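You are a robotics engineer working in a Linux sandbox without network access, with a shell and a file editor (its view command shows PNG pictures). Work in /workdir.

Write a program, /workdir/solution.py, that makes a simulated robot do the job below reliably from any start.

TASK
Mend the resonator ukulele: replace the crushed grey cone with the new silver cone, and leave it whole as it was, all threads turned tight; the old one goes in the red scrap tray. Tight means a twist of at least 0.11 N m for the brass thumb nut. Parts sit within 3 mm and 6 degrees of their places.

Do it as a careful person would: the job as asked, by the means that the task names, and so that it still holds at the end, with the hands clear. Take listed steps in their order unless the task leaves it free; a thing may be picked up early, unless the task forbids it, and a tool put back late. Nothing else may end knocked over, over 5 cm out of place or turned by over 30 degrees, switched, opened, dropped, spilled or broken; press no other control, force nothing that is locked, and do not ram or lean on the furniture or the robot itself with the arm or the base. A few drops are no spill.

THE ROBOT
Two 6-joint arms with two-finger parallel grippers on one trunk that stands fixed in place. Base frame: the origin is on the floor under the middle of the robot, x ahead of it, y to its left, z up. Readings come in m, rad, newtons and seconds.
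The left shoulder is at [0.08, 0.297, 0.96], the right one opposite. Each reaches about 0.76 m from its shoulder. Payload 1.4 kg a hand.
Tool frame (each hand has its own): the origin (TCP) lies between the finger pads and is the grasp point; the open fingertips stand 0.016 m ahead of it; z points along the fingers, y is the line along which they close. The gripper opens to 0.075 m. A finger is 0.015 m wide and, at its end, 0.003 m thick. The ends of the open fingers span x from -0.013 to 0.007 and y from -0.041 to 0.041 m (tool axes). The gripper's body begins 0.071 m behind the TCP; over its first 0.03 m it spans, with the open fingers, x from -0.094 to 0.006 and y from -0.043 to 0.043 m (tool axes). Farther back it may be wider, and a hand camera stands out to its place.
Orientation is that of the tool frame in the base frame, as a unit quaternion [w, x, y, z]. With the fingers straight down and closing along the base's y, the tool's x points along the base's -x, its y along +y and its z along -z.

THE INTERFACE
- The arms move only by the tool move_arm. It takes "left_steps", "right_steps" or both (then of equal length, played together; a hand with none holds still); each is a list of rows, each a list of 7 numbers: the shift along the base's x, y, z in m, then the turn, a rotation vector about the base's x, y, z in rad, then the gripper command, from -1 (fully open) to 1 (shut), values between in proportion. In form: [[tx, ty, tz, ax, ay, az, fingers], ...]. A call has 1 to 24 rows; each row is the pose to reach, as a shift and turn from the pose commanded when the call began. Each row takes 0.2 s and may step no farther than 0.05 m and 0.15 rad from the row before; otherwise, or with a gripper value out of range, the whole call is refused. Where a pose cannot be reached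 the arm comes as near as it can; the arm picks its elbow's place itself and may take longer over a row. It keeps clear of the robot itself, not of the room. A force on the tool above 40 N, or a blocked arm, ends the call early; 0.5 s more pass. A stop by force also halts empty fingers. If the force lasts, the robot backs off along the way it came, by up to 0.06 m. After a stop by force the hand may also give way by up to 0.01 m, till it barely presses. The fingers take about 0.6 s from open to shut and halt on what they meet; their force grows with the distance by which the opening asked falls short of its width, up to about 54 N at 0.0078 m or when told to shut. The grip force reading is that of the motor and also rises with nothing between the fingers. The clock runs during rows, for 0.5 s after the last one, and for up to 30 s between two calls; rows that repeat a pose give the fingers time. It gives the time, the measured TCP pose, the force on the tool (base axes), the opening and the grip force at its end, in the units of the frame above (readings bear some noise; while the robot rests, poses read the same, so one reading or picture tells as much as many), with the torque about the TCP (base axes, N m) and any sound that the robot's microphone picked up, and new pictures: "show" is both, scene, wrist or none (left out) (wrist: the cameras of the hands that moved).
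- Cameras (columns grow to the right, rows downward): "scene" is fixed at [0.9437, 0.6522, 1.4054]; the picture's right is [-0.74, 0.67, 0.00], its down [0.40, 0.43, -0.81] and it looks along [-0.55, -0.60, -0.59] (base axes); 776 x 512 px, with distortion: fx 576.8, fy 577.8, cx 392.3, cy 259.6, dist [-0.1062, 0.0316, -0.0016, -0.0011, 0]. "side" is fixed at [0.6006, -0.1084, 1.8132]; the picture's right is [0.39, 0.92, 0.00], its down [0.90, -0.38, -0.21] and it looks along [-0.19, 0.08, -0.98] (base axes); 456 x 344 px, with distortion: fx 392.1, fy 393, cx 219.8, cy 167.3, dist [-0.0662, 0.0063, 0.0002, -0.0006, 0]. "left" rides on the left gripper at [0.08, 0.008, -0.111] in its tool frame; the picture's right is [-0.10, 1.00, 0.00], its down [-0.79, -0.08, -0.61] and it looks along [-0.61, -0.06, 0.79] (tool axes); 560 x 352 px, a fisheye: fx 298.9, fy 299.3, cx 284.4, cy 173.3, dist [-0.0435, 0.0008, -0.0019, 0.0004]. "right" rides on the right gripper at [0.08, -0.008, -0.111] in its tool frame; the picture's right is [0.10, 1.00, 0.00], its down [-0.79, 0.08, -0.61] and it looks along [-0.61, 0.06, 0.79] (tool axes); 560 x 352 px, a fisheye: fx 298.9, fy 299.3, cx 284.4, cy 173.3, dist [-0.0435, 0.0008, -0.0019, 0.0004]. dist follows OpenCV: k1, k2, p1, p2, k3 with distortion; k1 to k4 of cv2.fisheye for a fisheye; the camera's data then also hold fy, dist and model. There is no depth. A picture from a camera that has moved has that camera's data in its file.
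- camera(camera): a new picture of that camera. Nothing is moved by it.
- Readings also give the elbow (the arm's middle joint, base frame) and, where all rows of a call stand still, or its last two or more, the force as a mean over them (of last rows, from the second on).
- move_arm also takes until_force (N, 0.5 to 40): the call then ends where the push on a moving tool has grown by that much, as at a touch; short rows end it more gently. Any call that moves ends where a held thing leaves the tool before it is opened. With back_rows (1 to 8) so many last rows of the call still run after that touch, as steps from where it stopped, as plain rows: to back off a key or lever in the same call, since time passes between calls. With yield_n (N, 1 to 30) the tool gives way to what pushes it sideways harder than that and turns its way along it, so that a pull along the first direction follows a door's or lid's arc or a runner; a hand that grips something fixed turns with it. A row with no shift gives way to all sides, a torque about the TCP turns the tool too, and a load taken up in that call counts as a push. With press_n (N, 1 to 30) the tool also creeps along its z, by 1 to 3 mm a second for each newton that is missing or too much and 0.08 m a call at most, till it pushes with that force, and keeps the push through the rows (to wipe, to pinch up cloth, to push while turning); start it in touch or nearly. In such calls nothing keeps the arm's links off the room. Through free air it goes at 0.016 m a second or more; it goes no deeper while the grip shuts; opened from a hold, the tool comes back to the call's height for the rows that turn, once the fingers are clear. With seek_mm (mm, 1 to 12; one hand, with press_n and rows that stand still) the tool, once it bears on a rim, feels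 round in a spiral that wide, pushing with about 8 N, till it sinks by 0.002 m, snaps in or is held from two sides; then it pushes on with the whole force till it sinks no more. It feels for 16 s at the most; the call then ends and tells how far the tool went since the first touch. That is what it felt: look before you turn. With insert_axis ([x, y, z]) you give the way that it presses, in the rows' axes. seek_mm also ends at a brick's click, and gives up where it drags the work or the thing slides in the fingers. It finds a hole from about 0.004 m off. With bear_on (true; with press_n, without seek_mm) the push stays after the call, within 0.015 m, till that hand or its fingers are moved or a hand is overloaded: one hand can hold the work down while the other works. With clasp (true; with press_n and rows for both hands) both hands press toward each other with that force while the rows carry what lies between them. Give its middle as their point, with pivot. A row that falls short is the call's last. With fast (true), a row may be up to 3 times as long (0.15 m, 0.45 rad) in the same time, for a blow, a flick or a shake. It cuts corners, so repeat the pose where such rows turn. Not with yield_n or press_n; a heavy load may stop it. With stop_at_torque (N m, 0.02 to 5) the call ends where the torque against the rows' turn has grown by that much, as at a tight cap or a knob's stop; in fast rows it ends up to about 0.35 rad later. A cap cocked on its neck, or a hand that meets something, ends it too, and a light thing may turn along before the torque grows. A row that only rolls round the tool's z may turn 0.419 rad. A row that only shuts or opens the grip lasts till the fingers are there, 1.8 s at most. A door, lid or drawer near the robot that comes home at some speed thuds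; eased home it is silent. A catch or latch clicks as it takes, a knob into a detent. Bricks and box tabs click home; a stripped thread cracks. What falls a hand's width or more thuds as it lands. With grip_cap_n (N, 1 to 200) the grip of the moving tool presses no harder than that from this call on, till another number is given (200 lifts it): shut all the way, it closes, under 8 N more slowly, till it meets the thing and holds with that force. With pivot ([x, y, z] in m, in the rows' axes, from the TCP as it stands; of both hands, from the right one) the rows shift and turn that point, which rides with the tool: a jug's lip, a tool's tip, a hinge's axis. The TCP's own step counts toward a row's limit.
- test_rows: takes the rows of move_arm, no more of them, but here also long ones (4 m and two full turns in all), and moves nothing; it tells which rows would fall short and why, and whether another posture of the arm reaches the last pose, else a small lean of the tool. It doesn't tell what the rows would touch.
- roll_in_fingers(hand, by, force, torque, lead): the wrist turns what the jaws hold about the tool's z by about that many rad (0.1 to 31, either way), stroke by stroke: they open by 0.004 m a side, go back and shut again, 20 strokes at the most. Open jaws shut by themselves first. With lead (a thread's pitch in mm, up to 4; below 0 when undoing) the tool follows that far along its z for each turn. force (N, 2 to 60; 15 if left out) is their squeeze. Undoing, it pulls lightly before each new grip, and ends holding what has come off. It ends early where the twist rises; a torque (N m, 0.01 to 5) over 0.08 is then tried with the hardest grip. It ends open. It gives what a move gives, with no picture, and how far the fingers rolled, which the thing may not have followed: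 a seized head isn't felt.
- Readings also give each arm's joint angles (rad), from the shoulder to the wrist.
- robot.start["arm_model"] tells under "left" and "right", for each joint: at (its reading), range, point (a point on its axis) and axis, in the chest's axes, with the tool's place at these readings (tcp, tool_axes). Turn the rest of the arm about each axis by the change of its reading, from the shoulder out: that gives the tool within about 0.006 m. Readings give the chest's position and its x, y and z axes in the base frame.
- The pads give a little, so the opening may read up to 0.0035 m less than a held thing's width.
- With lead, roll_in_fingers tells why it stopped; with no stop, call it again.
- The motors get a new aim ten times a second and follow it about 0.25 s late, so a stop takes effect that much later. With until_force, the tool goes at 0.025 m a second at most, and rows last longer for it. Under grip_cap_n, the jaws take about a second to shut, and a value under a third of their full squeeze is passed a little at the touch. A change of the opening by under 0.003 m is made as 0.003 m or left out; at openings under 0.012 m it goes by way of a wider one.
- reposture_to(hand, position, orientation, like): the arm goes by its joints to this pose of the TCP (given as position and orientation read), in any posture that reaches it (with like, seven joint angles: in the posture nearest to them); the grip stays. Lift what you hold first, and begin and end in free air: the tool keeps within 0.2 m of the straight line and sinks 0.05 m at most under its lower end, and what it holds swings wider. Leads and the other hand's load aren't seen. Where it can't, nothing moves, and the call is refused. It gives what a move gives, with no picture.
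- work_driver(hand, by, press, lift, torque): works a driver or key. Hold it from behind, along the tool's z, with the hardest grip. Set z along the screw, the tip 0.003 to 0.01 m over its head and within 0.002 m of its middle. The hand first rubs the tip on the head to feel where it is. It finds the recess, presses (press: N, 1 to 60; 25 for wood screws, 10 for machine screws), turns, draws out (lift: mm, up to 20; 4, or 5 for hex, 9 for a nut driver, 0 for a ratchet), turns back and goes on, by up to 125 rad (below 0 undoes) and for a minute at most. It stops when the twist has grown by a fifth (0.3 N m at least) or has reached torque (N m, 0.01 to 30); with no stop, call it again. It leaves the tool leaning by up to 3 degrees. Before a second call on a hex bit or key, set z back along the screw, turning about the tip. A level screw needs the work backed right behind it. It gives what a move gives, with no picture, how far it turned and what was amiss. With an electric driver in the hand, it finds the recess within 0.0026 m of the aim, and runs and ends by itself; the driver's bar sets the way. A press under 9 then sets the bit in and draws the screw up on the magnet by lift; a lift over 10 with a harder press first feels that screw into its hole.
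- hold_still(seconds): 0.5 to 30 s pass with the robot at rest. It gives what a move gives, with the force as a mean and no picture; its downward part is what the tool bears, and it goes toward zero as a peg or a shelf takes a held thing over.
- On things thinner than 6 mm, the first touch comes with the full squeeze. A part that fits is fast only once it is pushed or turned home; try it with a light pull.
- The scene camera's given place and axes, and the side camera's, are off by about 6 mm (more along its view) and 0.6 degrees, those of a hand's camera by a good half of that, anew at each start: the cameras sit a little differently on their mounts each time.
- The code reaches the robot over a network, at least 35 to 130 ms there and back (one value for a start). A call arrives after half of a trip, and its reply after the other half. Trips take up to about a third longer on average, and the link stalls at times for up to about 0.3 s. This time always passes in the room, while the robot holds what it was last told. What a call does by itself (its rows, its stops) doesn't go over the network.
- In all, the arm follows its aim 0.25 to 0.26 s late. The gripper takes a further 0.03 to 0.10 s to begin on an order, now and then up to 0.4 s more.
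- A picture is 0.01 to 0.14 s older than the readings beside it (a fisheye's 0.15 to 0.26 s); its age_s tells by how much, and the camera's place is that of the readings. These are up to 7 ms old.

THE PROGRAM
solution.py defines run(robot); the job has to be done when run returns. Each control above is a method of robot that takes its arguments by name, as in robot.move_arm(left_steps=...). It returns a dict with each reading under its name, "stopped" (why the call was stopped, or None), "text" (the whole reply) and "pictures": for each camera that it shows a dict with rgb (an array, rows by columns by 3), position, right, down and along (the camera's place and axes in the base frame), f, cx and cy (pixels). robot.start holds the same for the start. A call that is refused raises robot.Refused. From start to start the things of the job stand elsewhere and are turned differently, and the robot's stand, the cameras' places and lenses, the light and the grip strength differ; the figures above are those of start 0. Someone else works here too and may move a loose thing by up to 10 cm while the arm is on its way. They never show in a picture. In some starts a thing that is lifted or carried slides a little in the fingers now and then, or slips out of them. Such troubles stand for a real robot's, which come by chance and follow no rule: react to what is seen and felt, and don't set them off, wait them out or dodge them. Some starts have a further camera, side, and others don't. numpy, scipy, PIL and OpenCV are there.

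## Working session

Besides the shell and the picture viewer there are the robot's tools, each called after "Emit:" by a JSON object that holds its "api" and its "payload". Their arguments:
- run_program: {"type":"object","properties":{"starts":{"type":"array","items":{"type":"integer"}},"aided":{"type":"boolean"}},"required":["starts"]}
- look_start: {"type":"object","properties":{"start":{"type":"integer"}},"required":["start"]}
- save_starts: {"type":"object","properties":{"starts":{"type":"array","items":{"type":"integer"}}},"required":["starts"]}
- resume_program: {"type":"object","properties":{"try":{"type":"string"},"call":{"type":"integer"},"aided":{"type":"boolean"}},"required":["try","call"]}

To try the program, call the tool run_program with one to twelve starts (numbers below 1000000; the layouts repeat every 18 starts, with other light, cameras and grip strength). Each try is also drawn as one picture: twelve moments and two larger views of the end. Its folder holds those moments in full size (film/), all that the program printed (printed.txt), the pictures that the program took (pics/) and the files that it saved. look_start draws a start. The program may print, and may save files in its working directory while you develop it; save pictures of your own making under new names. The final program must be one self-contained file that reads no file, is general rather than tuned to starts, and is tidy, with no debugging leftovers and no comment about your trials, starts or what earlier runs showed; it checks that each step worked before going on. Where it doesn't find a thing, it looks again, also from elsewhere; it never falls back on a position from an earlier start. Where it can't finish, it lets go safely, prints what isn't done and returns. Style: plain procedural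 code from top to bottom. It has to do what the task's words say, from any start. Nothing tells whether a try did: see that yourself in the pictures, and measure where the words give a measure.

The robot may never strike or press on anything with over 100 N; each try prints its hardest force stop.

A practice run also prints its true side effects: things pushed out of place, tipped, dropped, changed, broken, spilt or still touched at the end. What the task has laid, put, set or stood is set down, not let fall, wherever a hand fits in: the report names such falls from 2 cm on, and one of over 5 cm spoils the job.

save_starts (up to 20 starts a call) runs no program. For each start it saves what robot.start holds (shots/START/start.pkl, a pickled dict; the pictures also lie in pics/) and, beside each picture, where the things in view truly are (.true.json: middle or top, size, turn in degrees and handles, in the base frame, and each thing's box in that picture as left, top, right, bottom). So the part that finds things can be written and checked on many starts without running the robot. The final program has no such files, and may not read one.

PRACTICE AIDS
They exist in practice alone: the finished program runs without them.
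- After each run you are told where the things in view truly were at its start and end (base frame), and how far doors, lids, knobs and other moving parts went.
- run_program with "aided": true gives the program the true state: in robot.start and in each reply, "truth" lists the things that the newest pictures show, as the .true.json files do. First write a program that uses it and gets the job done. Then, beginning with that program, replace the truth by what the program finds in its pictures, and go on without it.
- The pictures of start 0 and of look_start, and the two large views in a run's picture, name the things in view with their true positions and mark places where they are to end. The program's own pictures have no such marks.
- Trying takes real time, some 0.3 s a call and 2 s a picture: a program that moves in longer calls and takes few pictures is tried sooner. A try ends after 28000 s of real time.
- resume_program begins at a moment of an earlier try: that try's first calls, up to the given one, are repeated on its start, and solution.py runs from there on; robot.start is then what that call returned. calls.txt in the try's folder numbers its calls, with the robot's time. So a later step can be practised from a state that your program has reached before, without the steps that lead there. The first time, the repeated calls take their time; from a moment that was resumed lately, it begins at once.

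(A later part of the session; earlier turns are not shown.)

```bash
cd /workdir; ls; cat src/a_geom.py src/b_parts.py
```

```text
V.pkl
__pycache__
core.py
crop.py
dev.py
dots.pkl
lib0.py
meas.py
mont.py
pics
runs
shots
solution.py
src
start0
summ.py
t1.py
t2.py
t3.py
t4.py
t5.py
t6.py
t7.py
t8.py
t9.py
v
from types import SimpleNamespace

import cv2
import numpy as np
from numpy.linalg import inv, norm
from scipy.ndimage import map_coordinates
from scipy.optimize import least_squares
from scipy.spatial.transform import Rotation

MM = 0.001
DEG = np.pi / 180
UP = np.array([0.0, 0.0, 1.0])


class Trouble(Exception):
    """A step could not be done."""


# ---------------------------------------------------------------- poses and cameras

def rigid(turn=np.eye(3), place=(0, 0, 0)):
    pose = np.eye(4)
    pose[:3, :3], pose[:3, 3] = turn, place
    return pose


def rot(vector):
    return cv2.Rodrigues(np.array(vector, float))[0]


def rotvec(turn):
    return Rotation.from_matrix(turn).as_rotvec()


def twist(x):
    return rigid(rot(x[3:6]), x[:3])


def untwist(pose):
    return np.r_[pose[:3, 3], rotvec(pose[:3, :3])]


def level(x, y, z, yaw=0.0):
    return rigid(rot(UP * yaw), (x, y, z))


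def raised(pose, height):
    return level(0, 0, height) @ pose


def apply(pose, points):
    return np.asarray(points, float) @ pose[:3, :3].T + pose[:3, 3]


def yaw_of(pose):
    return np.arctan2(pose[1, 0], pose[0, 0])


def slant_of(pose):
    return np.arccos(np.clip(pose[2, 2], -1, 1))


def wrap(angle):
    return (angle + np.pi) % (2 * np.pi) - np.pi


def squared_up(axes):
    u, _, v = np.linalg.svd(axes)
    return u @ v


def camera_pose(picture):
    return rigid(squared_up(np.c_[picture['right'], picture['down'], picture['along']]), picture['position'])


def project(view, points):
    """Pixels of points given in the world."""
    lens, k = view.lens, view.lens['dist']
    x, y, z = np.moveaxis((points - view.pose[:3, 3]) @ view.pose[:3, :3], -1, 0)
    if lens['model'] == 'fisheye':
        r = np.hypot(x, y) + 1e-12
        t = np.minimum(np.arctan2(r, z), 1.6)
        s = t * np.polyval([k[3], k[2], k[1], k[0], 1], t * t) / r
        u, v = x * s, y * s
    else:
        x, y = x / np.maximum(z, MM), y / np.maximum(z, MM)
        r2 = np.minimum(x * x + y * y, 1.5)
        s = np.polyval([k[4], k[1], k[0], 1], r2)
        u = x * s + 2 * k[2] * x * y + k[3] * (r2 + 2 * x * x)
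        v = y * s + 2 * k[3] * x * y + k[2] * (r2 + 2 * y * y)
    return np.stack([lens['f'] * u + lens['cx'], lens['fy'] * v + lens['cy']], -1)


# ---------------------------------------------------------------- the parts' shapes
# An outline is rows of: point, direction along it, colour layer, and the sign of that layer's rise outward.

LIGHT, GREEN, YELLOW, TEAL = range(4)
TABLE = 0.740
DECK = TABLE + 58 * MM


def ring(x, y, z, radius, count, layer, sign, arc=(0, 360)):
    a = np.interp(np.arange(count) + 0.5, [0, count], arc) * DEG
    cos, sin, one = np.cos(a), np.sin(a), np.ones(count)
    return np.c_[(x + radius * cos) * MM, (y + radius * sin) * MM, z * MM * one, -sin, cos, 0 * one,
                 layer * one, sign * one]


def stroke(start, end, count, layer, sign):
    start, step = np.array(start, float), np.subtract(end, start)
    points = start + step * ((np.arange(count) + 0.5) / count)[:, None]
    return np.c_[points * MM, np.tile([*(step / norm(step)), layer, sign], (count, 1))]


def plate_dots():
    dots = []
    for radius, height, phase, size in ((64, 4.3, 0, 3.6), (52, 7.0, 7.5, 2.8), (41, 9.5, 0, 2.1)):
        for angle in (np.arange(24) * 15 + phase) * DEG:
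            x, y = radius * np.cos(angle), radius * np.sin(angle)
            if abs(x) > 12 or radius > 60:
                dots.append(ring(x, y, 0, size, 6, LIGHT, 1))
                dots[-1][:, 2] = height * MM - 0.225 * (norm(dots[-1][:, :2], axis=1) - radius * MM)
    return np.vstack(dots)


def finger_outline(gap):
    """The fingers' edges as the hand's camera sees them, in the tool's frame."""
    edges = []
    for side in (1, -1):
        for start, end, count in (((-9.6, 0, 12), (-33.0, 1.0, -15), 14), ((6, 6.4, -4), (6, 3.3, 13), 8),
                                  ((6, 17.7, -35), (6, 7.7, -11), 12), ((2, 0, 16), (-4, 0, 16), 3),
                                  ((6, 1.7, 16), (6, 0.7, 16), 1)):
            ends = [(x, side * (gap / MM / 2 + y), z) for x, y, z in (start, end)]
            edges.append(stroke(*ends, count, LIGHT, side))
    return np.vstack(edges)


def finger_blocks(gap):
    """Convex blocks that hold the fingers and the front of the gripper, in the tool's frame."""
    tip = [(6, 0, 16), (6, 3, 16), (-6, 0, 16), (-6, 3, 16), (6, 0, -8), (6, 7, -8), (-27, 0, -8), (-27, 7, -8)]
    root = tip[4:] + [(6, 0, -55), (6, 26, -55), (-68, 0, -55), (-68, 26, -55)]
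    blocks = [(np.array(block) * MM + [0, gap / 2, 0]) * [1, side, 1] for block in (tip, root) for side in (1, -1)]
    return blocks + [np.array([(x, y, z) for x in (6, -94) for y in (-60, 0, 60) for z in (-56, -100)]) * MM]


# The body's frame is on its deck, in the middle of the well, x toward the neck; the seated plate shares it.
STUDS = np.array([[np.cos(a * DEG), np.sin(a * DEG), 0] for a in (180, 50, -50)]) * 85 * MM
DOTS = plate_dots()
PLATE = np.vstack([DOTS, ring(0, 0, 1.7, 94.3, 72, GREEN, 1), ring(0, 0, 11.4, 27.7, 24, LIGHT, 1)])
SOUND_HOLES = np.vstack([ring(129.7, y, 0.2, 10.8, 24, LIGHT, 1) for y in (38, -38)])
NUTS_ON = np.vstack([ring(x / MM, y / MM, 10.3, 7.8, 16, YELLOW, -1) for x, y, _ in STUDS])
WHOLE = np.vstack([PLATE, SOUND_HOLES, NUTS_ON])
```

```bash
cd /workdir; cat src/c_vision.py src/d_arm.py src/e_move.py
```

```text
# ---------------------------------------------------------------- finding outlines in pictures

def make_view(picture, pose):
    """A picture split into colour contrasts, with the camera's pose and the pixels that may be used."""
    rgb = cv2.GaussianBlur(picture['rgb'].astype(np.float32), (0, 0), 0.6)
    r, g, b = np.moveaxis(rgb, -1, 0)
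    layers = np.stack([(r + g + b) / 3, g - r, (r + g) / 2 - b, b - r])
    scale = cv2.GaussianBlur(layers[LIGHT], (0, 0), 2) + 30
    return SimpleNamespace(lens=picture, pose=pose, rgb=rgb, layers=layers, scale=scale,
                           clear=np.ones(r.shape, np.float32))


def hide(view, points, margin=3):
    """Leave out the part of the picture that a convex thing covers."""
    hull = cv2.convexHull(np.clip(project(view, points), -2000, 2000).round().astype(np.int32))
    cv2.fillConvexPoly(view.clear, hull, 0)
    cv2.polylines(view.clear, [hull], True, 0, 2 * margin)


def sample(image, pixels):
    return map_coordinates(image, [pixels[..., 1], pixels[..., 0]], order=1)


def top_down(view, images, middle, half, cell):
    """Images laid flat on the level plane through middle; rows run along y, columns along x."""
    steps = np.arange(-half, half + 1) * cell
    x, y = np.meshgrid(middle[0] + steps, middle[1] + steps)
    pixels = project(view, np.stack([x, y, np.full_like(x, middle[2])], -1)).astype(np.float32)
    return [cv2.remap(image, pixels[..., 0], pixels[..., 1], cv2.INTER_LINEAR) for image in images]


def search(view, shape, guess, reach, turns=(0.0,), cell=MM, count=1):
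    """Slide an outline over the plane of its guessed pose: the best (score, pose) pairs."""
    eye = view.pose[:3, 3]
    plane = apply(guess, shape[:, :3])[:, 2].mean()
    size = int(1.3 * norm(shape[:, :2], axis=1).max() / cell) + 12
    span = int(reach / cell) + 1
    middle = np.r_[guess[:2, 3], plane]
    clear, scale, *layers = top_down(view, [view.clear, view.scale, *view.layers], middle, size + span, cell)
    clear = cv2.erode(clear, np.ones((5, 5)))
    slopes = {}
    for layer in np.unique(shape[:, 6]).astype(int):
        flat = cv2.GaussianBlur(layers[layer], (0, 0), 1.0)
        slope = (cv2.Sobel(flat, -1, 1, 0) + 1j * cv2.Sobel(flat, -1, 0, 1)) / np.maximum(scale, 1)
        slopes[layer] = clear * slope / (abs(slope) + 0.15)
    best, best_turn = np.full((2 * span + 1,) * 2, -1.0), np.zeros((2 * span + 1,) * 2)
    for turn in turns:
        pose = guess @ level(0, 0, 0, turn)
        points, along = apply(pose, shape[:, :3]), shape[:, 3:6] @ pose[:3, :3].T
        points = eye + (points - eye) * ((plane - eye[2]) / (points[:, 2] - eye[2]))[:, None]
        column, row = np.clip(((points - middle)[:, :2] / cell).round().astype(int) + size, 0, 2 * size).T
        outward = along[:, 1] - 1j * along[:, 0]
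        score = 0
        for layer, slope in slopes.items():
            for signed in (True, False):
                chosen = (shape[:, 6] == layer) & ((shape[:, 7] != 0) == signed)
                if chosen.any():
                    stencil = np.zeros((2 * size + 1,) * 2, complex)
                    np.add.at(stencil, (row[chosen], column[chosen]),
                              (outward * shape[:, 7] if signed else outward ** 2)[chosen])
                    field = slope if signed else slope ** 2 / (abs(slope) + 1e-9)
                    for part in (np.real, np.imag):
                        score = score + cv2.matchTemplate(np.float32(part(field)), np.float32(part(stencil)),
                                                          cv2.TM_CCORR) / len(shape)
        best_turn[score > best] = turn
        best = np.maximum(best, score)
    found = []
    for _ in range(count):
        row, column = np.unravel_index(best.argmax(), best.shape)
        shift = level((column - span) * cell, (row - span) * cell, 0)
        found.append((best[row, column], shift @ guess @ level(0, 0, 0, best_turn[row, column])))
        cv2.circle(best, (int(column), int(row)), 5, -1, -1)
    return found


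def find_edges(view, shape, pose, width):
    """Across each point of an outline, the strongest fitting edge within width pixels."""
    points = apply(pose, shape[:, :3])
    pixels = project(view, points)
    along = project(view, points + 0.1 * MM * shape[:, 3:6] @ pose[:3, :3].T) - pixels
    across = np.c_[-along[:, 1], along[:, 0]] / (norm(along, axis=1)[:, None] + 1e-12)
    steps = np.arange(-width - 1, width + 1.01, 0.25)
    track = pixels[:, None] + across[:, None] * steps[:, None]
    profile = np.zeros(track.shape[:2])
    for layer in np.unique(shape[:, 6]).astype(int):
        profile[shape[:, 6] == layer] = sample(view.layers[layer], track[shape[:, 6] == layer])
    rise = profile[:, 8:] - profile[:, :-8]
    rise = np.where(shape[:, 7:] == 0, abs(rise), rise * shape[:, 7:])
    peak, each = rise.argmax(1), np.arange(len(shape))
    inner = np.clip(peak, 1, rise.shape[1] - 2)
    a, b, c = rise[each, inner - 1], rise[each, inner], rise[each, inner + 1]
    offset = steps[4:-4][inner] + 0.25 * np.clip(0.5 * (a - c) / (a - 2 * b + c - 1e-9), -1, 1)
    visible = (sample(view.clear, track[:, [0, len(steps) // 2, -1]]) > 0.99).all(1)
    strong = visible & (peak == inner) & (b > 0.045 * sample(view.scale, pixels))
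    return pixels + across * offset[:, None], across, visible, strong


def fit(views, shape, start, spread, guess=None, widths=(4, 3, 2, 2)):
    """Fit an outline's pose to the edges in the views, near guess as far as spread says.

    Gives the pose, the share of the visible outline that lies on an edge, and how many points do.
    """
    guess = start if guess is None else guess
    x = untwist(inv(guess) @ start) / spread

    def misses(x):
        points = apply(guess @ twist(x * spread), shape[:, :3])
        return np.concatenate([((project(view, points) - edge) * across).sum(1)[strong]
                               for view, (edge, across, _, strong) in zip(views, edges)])

    for width in widths:
        edges = [find_edges(view, shape, guess @ twist(x * spread), width) for view in views]
        for _ in range(4):
            miss = misses(x)
            slope = np.stack([(misses(x + 1e-3 * step) - miss) / 1e-3 for step in np.eye(6)], 1)
            weight = 2 / (1 + (miss / (0.25 * width)) ** 2)
            x = x - np.linalg.solve(slope.T * weight @ slope + np.eye(6), slope.T @ (weight * miss) + x)
    hits = int((abs(misses(x)) < 0.9).sum())
    return guess @ twist(x * spread), hits / max(1, sum(edge[2].sum() for edge in edges)), hits


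def freedom(slide, rise, slant, turn):
    """Spread of a fit: millimetres along and above the thing's plane, degrees of slant and turn."""
    return np.array([slide * MM, slide * MM, rise * MM, slant * DEG, slant * DEG, turn * DEG])


# ---------------------------------------------------------------- the arms: read pose and true pose

JOINTS = [0, 1, 3, 4, 5, 6]


def make_arm(robot, side):
    start, model = robot.start, robot.start['arm_model'][side]
    chest = rigid(squared_up(np.array(start['chest axes']).T), start['chest position'])
    axes = np.array(model['axis'])[JOINTS] @ chest[:3, :3].T
    arm = SimpleNamespace(robot=robot, side=side, axes=axes / norm(axes, axis=1)[:, None],
                          pivots=apply(chest, np.array(model['point'])[JOINTS]),
                          zero=np.array(model['at'])[JOINTS], limits=np.array(model['range'])[JOINTS],
                          tool=chest @ rigid(squared_up(np.array(model['tool_axes']).T), model['tcp']),
                          errors=np.zeros(len(ERROR_SPREAD)), opening=0.075, load=None)
    take_reading(arm, start)
    arm.aim = arm.read
    arm.mount = arm.given_mount = inv(arm.read) @ camera_pose(start['pictures'][side])
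    return arm


def take_reading(arm, reply):
    w, x, y, z = reply[arm.side + '_orientation']
    arm.reply = reply
    arm.read = rigid(Rotation.from_quat([x, y, z, w]).as_matrix(), reply[arm.side + '_position'])
    arm.angles = np.array(reply[arm.side + '_joint angles'])[JOINTS]
    arm.gap = reply[arm.side + '_finger_gap']


def chain(arm, angles):
    """The tool's pose, and the joints' axes and pivots, at these joint angles."""
    pose, axes, pivots = np.eye(4), np.zeros((6, 3)), np.zeros((6, 3))
    for j in range(6):
        axes[j], pivots[j] = pose[:3, :3] @ arm.axes[j], apply(pose, arm.pivots[j])
        turn = rot(arm.axes[j] * (angles[j] - arm.zero[j]))
        pose = pose @ rigid(turn, arm.pivots[j] - turn @ arm.pivots[j])
    return pose @ arm.tool, axes, pivots


def joint_angles(arm, pose, seed=None):
    """Joint angles that give a read pose, elbow up; None beyond the arm's reach."""
    if seed is None:
        wrist = apply(pose, [-0.044, 0, -0.2]) - arm.pivots[0]
        bearing = np.arctan2(wrist[1], wrist[0])
        roll = wrap(np.arctan2(-pose[0, 1], pose[1, 1]) - bearing)
        seed = [bearing * arm.axes[0, 2], 0.7, 1.3, 1.0, np.pi / 2, roll * np.sign(arm.axes[5, 2])]
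    angles = np.array(seed, float)
    for _ in range(25):
        tool, axes, pivots = chain(arm, angles)
        miss = np.r_[pose[:3, 3] - tool[:3, 3], 0.2 * cv2.Rodrigues(pose[:3, :3] @ tool[:3, :3].T)[0].ravel()]
        if norm(miss) < 0.02 * MM:
            return angles
        slope = np.r_[np.cross(axes, tool[:3, 3] - pivots).T, 0.2 * axes.T]
        step = np.linalg.solve(slope.T @ slope + 1e-6 * np.eye(6), slope.T @ miss)
        angles += step * min(1, 0.4 / abs(step).max())
        angles[2] = max(angles[2], 0.3)
    return None


# Errors of an arm: six joint offsets, the sag of three joints under the arm's weight, and a height.
ERROR_SPREAD = np.array([0.01, 0.03, 0.03, 0.03, 0.03, 0.04, 0.03, 0.03, 0.05, 0.004])


def correction(arm, angles, errors):
    """What takes the read pose to the true one at these joint angles."""
    tool, axes, pivots = chain(arm, angles)
    lever = (axes * np.cross(apply(tool, [-0.044, 0, -0.15]) - pivots, -UP)).sum(1)
    offsets = errors[:6] + np.r_[0, errors[6:9], 0, 0] * lever
    return level(0, 0, errors[9]) @ chain(arm, angles + offsets)[0] @ inv(tool)


def true_pose(arm):
    return correction(arm, arm.angles, arm.errors) @ arm.read


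def to_read(arm, pose, seed=None):
    """The read pose and the joint angles at which the tool truly has this pose; None, None if there are none."""
    read = pose if seed is None else inv(correction(arm, seed, arm.errors)) @ pose
    for _ in range(2):
        seed = joint_angles(arm, read, seed)
        if seed is None:
            return None, None
        read = inv(correction(arm, seed, arm.errors)) @ pose
    return read, seed


def hand_pose(point, heading, tilt, pinch=(0, 0, 0)):
    """The tool's pose with its point pinch at point, the fingers leaning toward heading by tilt."""
    turn = rot(UP * heading) @ rot([0, -tilt, 0]) @ np.diag([-1.0, 1.0, -1.0])
    return rigid(turn, point - turn @ np.array(pinch, float))


def calibrate_mount(arm, picture):
    """Find the hand camera's place from the fingers in its picture."""
    view, outline = make_view(picture, arm.given_mount), finger_outline(arm.gap)
    sight = arm.given_mount[:3, 2]
    fits = [fit([view], outline, rigid(place=sight * depth * MM), freedom(10, 10, 0.3, 0.3), np.eye(4),
                (16, 10, 6, 4, 2, 2)) for depth in (-8, 0, 8)]
    pose, share, _ = max(fits, key=lambda found: found[1])
    return inv(pose) @ arm.given_mount, share


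def hand_view(arm):
    """The newest picture of the hand's camera, with the fingers left out."""
    tool = true_pose(arm)
    view = make_view(arm.reply['pictures'][arm.side], tool @ arm.mount)
    for block in finger_blocks(arm.gap):
        hide(view, apply(tool, block))
    return view


def calibrate_arm(arm, sightings):
    """Fit the arm's errors to (joint angles, read pose, the level body's pose in the tool's frame) triples."""
    def misses(x):
        body, rows = level(x[0], x[1], DECK, x[2]), [x[3:]]
        for angles, read, seen in sightings:
            off = untwist(inv(body) @ correction(arm, angles, x[3:] * ERROR_SPREAD) @ read @ seen)
            rows.append(off / freedom(0.6, 0.4, 0.15, 0.15))
        return np.concatenate(rows)

    first = sightings[0][1] @ sightings[0][2]
    result = least_squares(misses, np.r_[first[:2, 3], yaw_of(first), arm.errors / ERROR_SPREAD],
                           loss='soft_l1', f_scale=2, x_scale='jac')
    arm.errors = result.x[3:] * ERROR_SPREAD
    return level(*result.x[:2], DECK, result.x[2]), np.sqrt(np.mean(result.fun ** 2))


# ---------------------------------------------------------------- moving

def play(arm, reads, openings=None, **options):
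    """Run rows that go through these read poses, at these finger openings."""
    openings = [arm.opening] * len(reads) if openings is None else openings
    rows = [[*(read[:3, 3] - arm.aim[:3, 3]).tolist(), *rotvec(read[:3, :3] @ arm.aim[:3, :3].T).tolist(),
             float(1 - opening / 0.0375)] for read, opening in zip(reads, openings)]
    take_reading(arm, arm.robot.move_arm(**{arm.side + '_steps': rows}, **options))
    arm.opening, arm.aim = openings[-1], reads[-1]
    off = untwist(inv(arm.aim) @ arm.read)
    arrived = not arm.reply['stopped'] and norm(off[:3]) < 12 * MM and norm(off[3:]) < 3 * DEG
    if not arrived or 'press_n' in options:
        arm.aim = arm.read
    return arrived


def between(start, end, step=0.03, turn=0.13):
    """Poses on the straight way from start to end, without start."""
    shift, spin = end[:3, 3] - start[:3, 3], rotvec(end[:3, :3] @ start[:3, :3].T)
    count = int(max(norm(shift) / step, norm(spin) / turn)) + 1
    return [rigid(rot(spin * k / count) @ start[:3, :3], start[:3, 3] + shift * k / count)
            for k in range(1, count + 1)]


def move(arm, pose, step=0.03, look=False, **options):
    """Go straight to a true pose."""
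    read, _ = to_read(arm, pose, arm.angles)
    if read is None:
        raise Trouble('a pose is out of reach')
    reads = between(arm.aim, read, step)
    while len(reads) > 21:
        if not play(arm, reads[:21], **options):
            return False
        reads = reads[21:]
    if look:
        return play(arm, reads + [read] * 2, show='wrist', **options)
    return play(arm, reads, **options)


def set_fingers(arm, opening, force=200, look=False):
    play(arm, [arm.aim] * 4, [opening] * 4, grip_cap_n=force, **({'show': 'wrist'} if look else {}))
```

```bash
cd /workdir; cat core.py solution.py; cat meas.py mont.py
```

```text
import glob as _g
for _f in sorted(_g.glob('/workdir/src/[a-y]_*.py')): exec(compile(open(_f).read(),_f,'exec'))
import pickle, json, time
np.set_printoptions(precision=4,suppress=True,linewidth=170)
def save(name,rgb): cv2.imwrite(name,np.ascontiguousarray(np.uint8(np.clip(rgb,0,255))[...,::-1]))
def fake(start): return SimpleNamespace(start=start)
def show(view,shape=None,pose=None,sc=2,im=None,col=(255,0,255),rad=0.8):
    if im is None: im=cv2.resize(view.lens['rgb'],None,fx=sc,fy=sc,interpolation=cv2.INTER_CUBIC)
    if shape is not None:
        for u in project(view,apply(pose,shape[:,:3])): cv2.circle(im,tuple(int(v) for v in np.round(((u+0.5)*sc-0.5)*16)),int(rad*16),col,-1,cv2.LINE_AA,4)
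    return im
def grid(ims,cols):
    H=max(m.shape[0] for m in ims); W=max(m.shape[1] for m in ims); o=np.zeros(((len(ims)+cols-1)//cols*H,cols*W,3),np.uint8)
    for k,m in enumerate(ims): o[k//cols*H:k//cols*H+m.shape[0],k%cols*W:k%cols*W+m.shape[1]]=m
    return o
def mmdeg(T): x=untwist(T); return np.r_[x[:3]*1e3,np.degrees(x[3:])].round(2)
def truth_of(i):
    T={}
    for f in sorted(_g.glob(f'/workdir/shots/{i}/pics/*.true.json')):
        for t in json.load(open(f))['things']: T[t['name']]=t
    return T
class Rec:
    """robot wrapper that logs everything"""
    def __init__(s,robot): s._r=robot; s.start=robot.start; s.Refused=robot.Refused; s.log=[('start',{},robot.start)]
    def __getattr__(s,n):
        f=getattr(s._r,n)
        def g(**kw):
            r=f(**kw); s.log.append((n,kw,r)); return r
        return g
    def dump(s): pickle.dump(s.log,open('log.pkl','wb'))
def say(arm,tag=''):
    r=arm.reply; h=arm.side
    print(tag,'#%d'%(len(arm.robot.log)-1),'t',r['clock'],'true',(true_pose(arm)[:3,3]*1e3).round(1),'off',((arm.read-arm.aim)[:3,3]*1e3).round(1),'F',r[h+'_ft_force'],'M',r[h+'_moment'],'gap',r[h+'_finger_gap'],r[h+'_finger_force'],r['stopped'] or '',extra(r))
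def extra(r):
    return [l for l in r['text'].split('\n') if not l.startswith(('left_','right_','clock','chest','left joints','right joints'))]
def tr(r,name): return [t for t in r.get('truth',[]) if name in t['name']]
def keep(**kw): pickle.dump(kw,open('state.pkl','wb'))
def calib_session(arm,B):
    arm.mount,sh=calibrate_mount(arm,arm.robot.start['pictures'][arm.side]); S=[]
    c=B[:3,3]; az=np.arctan2(*(c-arm.pivots[0])[1::-1])
    for hd,tilt,z in ((0,10,0.12),(-1,10,0.09),(0,10,0.07),(1,10,0.09),(0.5,25,0.08),(-0.5,25,0.08)):
        move(arm,hand_pose(c+UP*z,az+hd,tilt*DEG,(-0.02,0,0)),look=True)
        v=hand_view(arm); (sc,g),=search(v,WHOLE,B,0.03,np.arange(-6,7,3)*DEG); P,sh,n=fit([v],WHOLE,g,freedom(10,10,3,5))
        S.append((arm.angles,arm.read,inv(true_pose(arm))@P)); B,e=calibrate_arm(arm,S); print('cal',round(sc,2),round(sh,2),n,round(e,2))
    print(arm.errors); return B
import sys; sys.path.insert(0,'/workdir')
from core import *
def run(robot):
    robot=Rec(robot)
    try: go(robot)
    finally: robot.dump()
def go(robot):
    t=tr(robot.start,'cover')[0]; B=level(*t['centre'][:2],DECK,t['yaw']*DEG)
    R=make_arm(robot,'right'); move(R,hand_pose(np.array([0.3,-0.42,0.95]),-0.5,0.3))
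    arm=make_arm(robot,'left'); B=calib_session(arm,B)
    keep(B=B,errors=arm.errors,mount=arm.mount)
    set_fingers(arm,0.026)
    p=apply(B,STUDS[0]); az=np.arctan2(*(p-arm.pivots[0])[1::-1])
    for z in (0.04,0.016,0.016,0.0045,0.0045):
        T=hand_pose(apply(B,STUDS[0]+UP*z),az,0,(0,0,0.016))
        move(arm,T,look=True); v=hand_view(arm); B,sh,n=fit([v],WHOLE,B,freedom(5,5,1,2))
        print(sh,n,'tip in body',apply(inv(B)@true_pose(arm),[0,0,0.016])*1e3); say(arm)
    set_fingers(arm,0,20,look=True); say(arm,'grip')
    for k in range(8):
        r=robot.roll_in_fingers(hand='left',by=-6.28,force=20,lead=-1.0); take_reading(arm,r); say(arm,'roll')
        r=robot.camera(camera='left'); print([(t['centre'],t['yaw'],t['foot_top_z']) for t in tr(r,'nut')])
        if arm.gap<0.019: break
    arm.aim=arm.read; arm.opening=0 if arm.gap<0.019 else 0.026
    move(arm,raised(true_pose(arm),0.015),look=True); say(arm)
from lib0 import *
from scipy.ndimage import map_coordinates
def circle(c,r,n=48,a0=0,a1=360):
    a=np.radians(a0+(a1-a0)*(np.arange(n)+0.5)/n); N=np.c_[np.cos(a),np.sin(a),0*a]; return np.array(c)+r*N,N
def line(p,q,N,n=12):
    t=(np.arange(n)+0.5)[:,None]/n; return np.array(p)*(1-t)+np.array(q)*t,np.tile(np.array(N,float),(n,1))
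def chan(pic,kind):
    a=pic['rgb'].astype(np.float32); R,G,B=a[...,0],a[...,1],a[...,2]
    return {'L':(R+G+B)/3,'green':G-R,'yellow':(R+G)/2-B,'teal':B-R}[kind]
def edges(pic,C,P,N,kind,sign,w=3):
    Ci=inv(C); Tn=np.cross([0,0,1],N)
    uv=project(pic,apply(Ci,P)); t=project(pic,apply(Ci,P+1e-4*Tn))-uv; n=np.c_[t[:,1],-t[:,0]]; n/=np.linalg.norm(n,axis=1,keepdims=True)
    n*=np.sign(np.einsum('ij,ij->i',n,project(pic,apply(Ci,P+1e-4*N))-uv))[:,None]
    s=np.arange(-w-1,w+1.01,0.25); Q=uv[:,None]+n[:,None]*s[None,:,None]
    I=map_coordinates(cv2.GaussianBlur(chan(pic,kind),(0,0),0.6),[Q[...,1],Q[...,0]],order=3,cval=np.nan,prefilter=True) if 0 else map_coordinates(cv2.GaussianBlur(chan(pic,kind),(0,0),0.6),[Q[...,1],Q[...,0]],order=1,cval=np.nan)
    g=(I[:,8:]-I[:,:-8]); g=np.abs(g) if sign==0 else g*sign; g=np.nan_to_num(g,nan=0); s=s[4:-4]
    k=g.argmax(1); i=np.arange(len(k)); ok=(k>0)&(k<len(s)-1); k=np.clip(k,1,len(s)-2)
    a,b,c=g[i,k-1],g[i,k],g[i,k+1]; d=s[k]+0.25*np.clip(0.5*(a-c)/(a-2*b+c-1e-9),-1,1)
    return uv+n*d[:,None],n,b*ok
def fit(views,model,x0,kind,sign,thr=12,name='',ws=(5,3,2)):
    x=np.array(x0,float)
    for w in ws:
        obs=[]
        for pic,C in views:
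            P,N=model(x); q,n,s=edges(pic,C,P,N,kind,sign,w); obs.append((q,n,s>thr))
        def f(x):
            P,_=model(x); return np.concatenate([np.einsum('ij,ij->i',project(pic,apply(inv(C),P))-q,n)[ok] for (pic,C),(q,n,ok) in zip(views,obs)])
        s=least_squares(f,x,loss='cauchy',f_scale=0.4,x_scale=1e-3); x=s.x
    print(name,(x*1e3).round(2),len(s.fun),'mad',np.median(abs(s.fun)).round(2)); return x
def edges2(pic,C,P,Tn,kind,sign,w=3):
    Ci=inv(C)
    uv=project(pic,apply(Ci,P)); t=project(pic,apply(Ci,P+1e-4*Tn))-uv; n=np.c_[t[:,1],-t[:,0]]; n/=np.linalg.norm(n,axis=1,keepdims=True)
    s=np.arange(-w-1,w+1.01,0.25); Q=uv[:,None]+n[:,None]*s[None,:,None]
    I=map_coordinates(cv2.GaussianBlur(chan(pic,kind),(0,0),0.6),[Q[...,1],Q[...,0]],order=1,cval=np.nan)
    g=(I[:,8:]-I[:,:-8]); g=np.abs(g) if sign==0 else g*sign; g=np.nan_to_num(g,nan=0); s=s[4:-4]
    k=g.argmax(1); i=np.arange(len(k)); ok=(k>0)&(k<len(s)-1); k=np.clip(k,1,len(s)-2)
    a,b,c=g[i,k-1],g[i,k],g[i,k+1]; d=s[k]+0.25*np.clip(0.5*(a-c)/(a-2*b+c-1e-9),-1,1)
    return uv+n*d[:,None],n,b*ok
def seg(p,q,n):
    t=(np.arange(n)+0.5)[:,None]/n; p,q=np.array(p,float),np.array(q,float); d=q-p
    return p+t*d,np.tile(d/np.linalg.norm(d),(n,1))
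def cat(L): return tuple(np.concatenate(x) for x in zip(*L))
def draw(pic,C,P,sc=4,im=None,col=(255,0,255)):
    if im is None: im=cv2.resize(pic['rgb'],None,fx=sc,fy=sc,interpolation=cv2.INTER_CUBIC)
    for u in project(pic,apply(inv(C),P)): cv2.circle(im,tuple(np.round(((u+0.5)*sc-0.5)*16).astype(int)),20,col,-1,cv2.LINE_AA,4)
    return im
import sys, cv2, numpy as np, os
# mont.py out cols scale [crop=x0,y0,x1,y1] files...
out, cols, sc = sys.argv[1], int(sys.argv[2]), float(sys.argv[3]); fs=sys.argv[4:]; crop=None
if fs[0].startswith('crop='): crop=[int(x) for x in fs[0][5:].split(',')]; fs=fs[1:]
ims=[]
for f in fs:
    m=cv2.imread(f)
    if crop: m=m[crop[1]:crop[3],crop[0]:crop[2]]
    m=cv2.resize(m,None,fx=sc,fy=sc,interpolation=cv2.INTER_CUBIC if sc>1 else cv2.INTER_AREA)
    cv2.putText(m,os.path.basename(f)[:-4],(3,14),0,0.5,(0,255,255),1); ims.append(m)
H=max(m.shape[0] for m in ims); W=max(m.shape[1] for m in ims)
rows=(len(ims)+cols-1)//cols; o=np.zeros((rows*H,cols*W,3),np.uint8)
for k,m in enumerate(ims): o[k//cols*H:k//cols*H+m.shape[0],k%cols*W:k%cols*W+m.shape[1]]=m
cv2.imwrite(out,o)
```

View /workdir/start0/pics/000_scene.png

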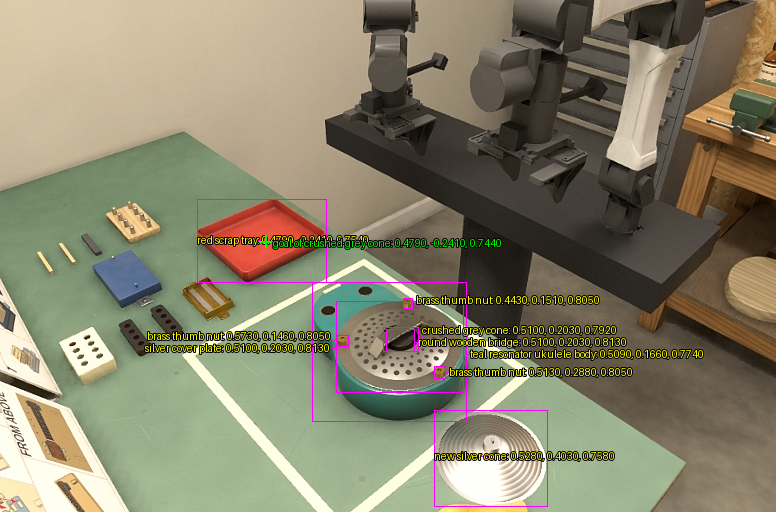

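```bash
cd /workdir; ls runs/006_start10 runs/006_start10/pics; cat runs/006_start10/calls.txt; cat runs/006_start10/printed.txt | cut -c1-600; python3 -c "
import json;print(json.dumps(json.load(open('shots/10/pics/000_side.true.json')))[:3000])"
```

```text
runs/006_start10:
calls.txt
film
film.png
log.pkl
pics
printed.txt
solution.py
state.pkl

runs/006_start10/pics:
000_left.json
000_left.png
000_right.json
000_right.png
000_scene.json
000_scene.png
000_side.json
000_side.png
002_left.json
002_left.png
004_left.json
004_left.png
005_left.json
005_left.png
007_left.json
007_left.png
008_left.json
008_left.png
010_left.json
010_left.png
012_left.json
012_left.png
014_left.json
014_left.png
015_left.json
015_left.png
016_left.json
016_left.png
017_left.json
017_left.png
018_left.json
018_left.png
022_left.json
022_left.png
025_left.json
025_left.png
028_left.json
028_left.png
031_left.json
031_left.png
032_left.json
032_left.png
1 3.4 s move_arm
2 5.4 s move_arm
3 8.3 s move_arm
4 11.2 s move_arm
5 14.1 s move_arm
6 16.3 s move_arm
7 19.3 s move_arm
8 21.3 s move_arm
9 23.7 s move_arm
10 24.9 s move_arm
11 26.1 s move_arm
12 27.3 s move_arm
13 28.5 s move_arm
14 30.7 s move_arm
15 63.9 s roll_in_fingers
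16 64.0 s camera
17 97.8 s roll_in_fingers
18 97.9 s camera
19 132.1 s roll_in_fingers
20 132.2 s camera
21 178.6 s roll_in_fingers
22 178.7 s camera
23 179.9 s move_arm
cal 0.56 0.93 489 0.27
cal 0.7 0.95 464 0.38
cal 0.68 0.91 446 0.37
cal 0.74 0.97 488 0.44
cal 0.73 0.95 483 0.45
cal 0.58 0.87 403 0.55
[-0.     -0.0014  0.0137  0.0182  0.0189 -0.0319 -0.0089  0.007   0.0167  0.0005]
0.9272237196765498 344 tip in body [-82.1643   0.7699  40.6574]
 #9 t 23.7 true [325.2 221.7 853.7] off [-0.5 -1.4 -0.2] F [-1.3, -0.4, -0.1] M [0.02, -0.01, -0.03] gap 0.0257 0.1  []
0.9049079754601227 295 tip in body [-84.2202  -1.113   17.0027]
 #10 t 24.9 true [322.7 223.6 830.1] off [-1.  -0.8  1.1] F [-0.3, 0.4, 0.9] M [-0.02, 0.02, 0.0] gap 0.0257 0.0  []
0.9049079754601227 295 tip in body [-84.5425  -1.0936  16.7639]
 #11 t 26.1 true [322.7 223.8 830. ] off [-0.9 -0.7  0.9] F [0.1, -0.1, 1.7] M [0.02, -0.01, -0.02] gap 0.0257 0.1  []
0.8523489932885906 254 tip in body [-84.7938  -1.1653   5.7505]
 #12 t 27.3 true [322.5 223.4 819. ] off [-1.1 -1.1  1.3] F [-0.4, 0.3, -0.1] M [0.01, 0.02, 0.0] gap 0.0257 0.2  []
0.8758389261744967 261 tip in body [-84.8739  -1.2332   5.7094]
 #13 t 28.5 true [322.4 223.4 818.9] off [-1.2 -0.4  1.2] F [0.9, -0.8, -0.6] M [0.0, 0.01, -0.03] gap 0.0257 0.0  []
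grip #14 t 30.7 true [323.5 223.7 818.1] off [-0.1 -0.2  0.4] F [-0.1, 0.0, -0.6] M [-0.03, 0.0, 0.02] gap 0.0147 17.7  []
roll #15 t 63.9 true [324.6 223.1 820.6] off [ 0.9 -0.8  2.8] F [-0.5, 1.0, -0.3] M [0.01, -0.01, 0.04] gap 0.0242 0.1  ['fingers rolled: -6.283', 'strokes: 4']
[([0.332, 0.22, 0.806], -86.0, [0.801, 0.81]), ([0.434, 0.104, 0.805], -74.0, [0.8, 0.809]), ([0.309, 0.067, 0.805], -74.0, [0.8, 0.809])]
roll #17 t 97.8 true [325.3 223.6 822.9] off [ 1.5 -0.3  5.2] F [-0.3, -0.6, 0.3] M [-0.01, -0.02, 0.01] gap 0.0231 0.0  ['fingers rolled: -6.283', 'strokes: 4']
[([0.332, 0.22, 0.807], -87.0, [0.802, 0.811]), ([0.434, 0.104, 0.805], -74.0, [0.8, 0.809]), ([0.309, 0.067, 0.805], -74.0, [0.8, 0.809])]
roll #19 t 132.1 true [324.9 223.7 825.7] off [ 1.  -0.2  8. ] F [-0.4, 0.5, 0.0] M [-0.02, -0.01, 0.04] gap 0.0231 0.1  ['fingers rolled: -6.283', 'strokes: 4']
[([0.332, 0.22, 0.807], -88.0, [0.803, 0.812]), ([0.434, 0.104, 0.805], -74.0, [0.8, 0.809]), ([0.309, 0.067, 0.805], -74.0, [0.8, 0.809])]
roll #21 t 178.6 true [322.8 224.4 829.1] off [-0.6  0.6 11.6] F [-0.2, 0.3, 0.0] M [0.0, -0.01, 0.01] gap 0.0 7.0 the grip shut on nothing ['fingers rolled: -6.283', 'strokes: 6', 'stopped: the grip shut on nothing']
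[([0.332, 0.22, 0.808], -127.0, [0.804, 0.813]), ([0.434, 0.104, 0.805], -74.0, [0.8, 0.809]), ([0.309, 0.067, 0.805], -74.0, [0.8, 0.809])]
 #23 t 179.9 true [322.5 224.1 843.1] off [-0.3 -0.2 -1. ] F [0.2, 1.3, -0.2] M [0.03, 0.01, -0.03] gap 0.0 6.9  []
{"time_s": 0.0, "things": [{"name": "teal resonator ukulele body", "centre": [0.366, 0.102, 0.774], "size": [0.274, 0.2, 0.068], "yaw": -74.0, "tilt": 0, "foot_top_z": [0.74, 0.808], "box": [139, 116, 249, 201]}, {"name": "new silver cone", "centre": [0.325, 0.389, 0.758], "size": [0.151, 0.151, 0.037], "yaw": -98.0, "tilt": 0, "foot_top_z": [0.74, 0.777], "handles": [[0.325, 0.389, 0.766]], "box": [57, 126, 112, 183]}, {"name": "round wooden bridge", "centre": [0.356, 0.138, 0.813], "size": [0.044, 0.044, 0.016], "yaw": -74.0, "tilt": 0, "foot_top_z": [0.805, 0.821], "box": [171, 144, 190, 160]}, {"name": "silver cover plate", "centre": [0.356, 0.138, 0.813], "size": [0.189, 0.189, 0.03], "yaw": -74.0, "tilt": 0, "foot_top_z": [0.798, 0.827], "handles": [[0.356, 0.138, 0.826]], "box": [141, 117, 217, 192]}, {"name": "brass thumb nut", "centre": [0.332, 0.22, 0.805], "size": [0.016, 0.016, 0.009], "yaw": -74.0, "tilt": 0, "foot_top_z": [0.8, 0.809], "box": [141, 152, 148, 159]}, {"name": "brass thumb nut", "centre": [0.434, 0.104, 0.805], "size": [0.016, 0.016, 0.009], "yaw": -74.0, "tilt": 0, "foot_top_z": [0.8, 0.809], "box": [199, 122, 206, 129]}, {"name": "brass thumb nut", "centre": [0.309, 0.067, 0.805], "size": [0.016, 0.016, 0.009], "yaw": -74.0, "tilt": 0, "foot_top_z": [0.8, 0.809], "box": [202, 173, 209, 181]}, {"name": "crushed grey cone", "centre": [0.356, 0.138, 0.792], "size": [0.151, 0.151, 0.037], "yaw": -74.0, "tilt": 0, "foot_top_z": [0.774, 0.811], "handles": [[0.356, 0.138, 0.8]], "box": [169, 141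, 192, 162]}, {"name": "scrap", "top": [0.345, -0.202, 0.744], "size": [0.189, 0.189], "yaw": -89.0}, {"name": "red scrap tray", "centre": [0.345, -0.202, 0.754], "size": [0.195, 0.195, 0.028], "yaw": -89.0, "tilt": 0, "foot_top_z": [0.74, 0.768], "box": [273, 158, 364, 239]}, {"name": "polishing cloth", "centre": [0.544, 0.43, 0.76], "corners": [[0.409, 0.422, 0.741], [0.623, 0.401, 0.771], [0.631, 0.473, 0.753], [0.422, 0.464, 0.741]], "top_z": 0.795, "own_corners": [[0.553, 0.39, 0.741], [0.618, 0.45, 0.741], [0.565, 0.371, 0.765], [0.422, 0.464, 0.741]], "lies_open": 0.22, "box": [70, 75, 110, 121]}, {"name": "brass baseplate", "centre": [0.5, -0.202, 0.747], "size": [0.129, 0.057, 0.014], "yaw": -90.0, "tilt": 0, "foot_top_z": [0.74, 0.754], "box": [317, 124, 352, 150]}, {"name": "wound coil", "centre": [0.585, -0.192, 0.746], "size": [0.088, 0.024, 0.013], "yaw": -90.0, "tilt": 0, "foot_top_z": [0.74, 0.753], "box": [309, 98, 344, 113]}]}
```

```bash
cd /workdir; python3 mont.py v/a.png 2 3 crop=170,90,400,260 runs/006_start10/pics/015_left.png runs/006_start10/pics/017_left.png runs/006_start10/pics/018_left.png runs/006_start10/pics/032_left.png; python3 -c "
import pickle
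L=pickle.load(open('runs/006_start10/log.pkl','rb'))
print(L[0][2].keys()); print(L[14][2]['text']); print(L[0][2]['arm_model']['left'])"
```

```text
dict_keys(['stopped', 'text', 'clock', 'left_position', 'left_orientation', 'left_ft_force', 'left_moment', 'left_finger_gap', 'left_finger_force', 'left_joint angles', 'left_elbow', 'right_position', 'right_orientation', 'right_ft_force', 'right_moment', 'right_finger_gap', 'right_finger_force', 'right_joint angles', 'right_elbow', 'chest position', 'chest axes', 'truth', 'pictures', 'arm_model'])
clock: 30.7
left_position: [0.3316, 0.2166, 0.8184]
left_orientation: [0.013, 0.125, 0.992, -0.012]
left_ft_force: [-0.1, 0.0, -0.6]
left_mean force: [-0.18, -0.5, -0.09]
left_moment: [-0.03, 0.0, 0.02]
left_finger_gap: 0.0147
left_finger_force: 17.7
left_joint angles: [0.281, 0.37, 0.0, 2.059, 0.684, 1.55, 0.031]
left_elbow: [0.1709, 0.2681, 1.2059]
right_position: [0.2984, -0.4208, 0.9504]
right_orientation: [0.143, 0.246, 0.958, -0.038]
right_ft_force: [1.0, 0.3, 0.4]
right_mean force: [-0.43, 0.23, -0.11]
right_moment: [0.04, 0.03, -0.03]
right_finger_gap: 0.075
right_finger_force: 0.1
right_joint angles: [-0.466, -0.119, 0.0, 2.046, 0.92, 1.583, 0.035]
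right_elbow: [0.0499, -0.2949, 1.2219]
left joints allow a turn about the tool's z of: [2.094, -2.094]
chest position: [0.0002, -0.0001, 0.9601]
chest axes: [[1.0, 0.0, 0.0], [0.0, 1.0, 0.0], [0.0, 0.0, 1.0]]
{'at': [0.28414, 0.23492, 0.0, 1.57656, 1.32488, 1.57394, 0.27943], 'range': [[-2.58309, 3.01942], [-1.53589, 2.05949], [0.0, 0.0], [0.03491, 3.05433], [-1.53589, 1.53589], [0.03491, 3.10669], [-2.05949, 2.05949]], 'point': [[0.06, 0.3, -0.0409], [0.0792, 0.2944, 0.0], [0.0792, 0.2944, 0.0], [0.1382, 0.2771, 0.2567], [0.3803, 0.2064, 0.2566], [0.4186, 0.1953, 0.1828], [0.3809, 0.2064, 0.1473]], 'axis': [[0.0, 0.0, -1.0], [0.2803, 0.9599, 0.0], [0.0, 0.0, 0.0], [0.2803, 0.9599, 0.0], [0.2803, 0.9599, 0.0], [0.9599, -0.2803, 0.0052], [-0.0059, -0.0015, 1.0]], 'slides': [False, False, False, False, False, False, False], 'tcp': [0.3377, 0.2068, 0.016], 'tool_axes': [[-1.0, 0.0048, -0.0059], [0.0048, 1.0, 0.0016], [0.0059, 0.0015, -1.0]]}
```

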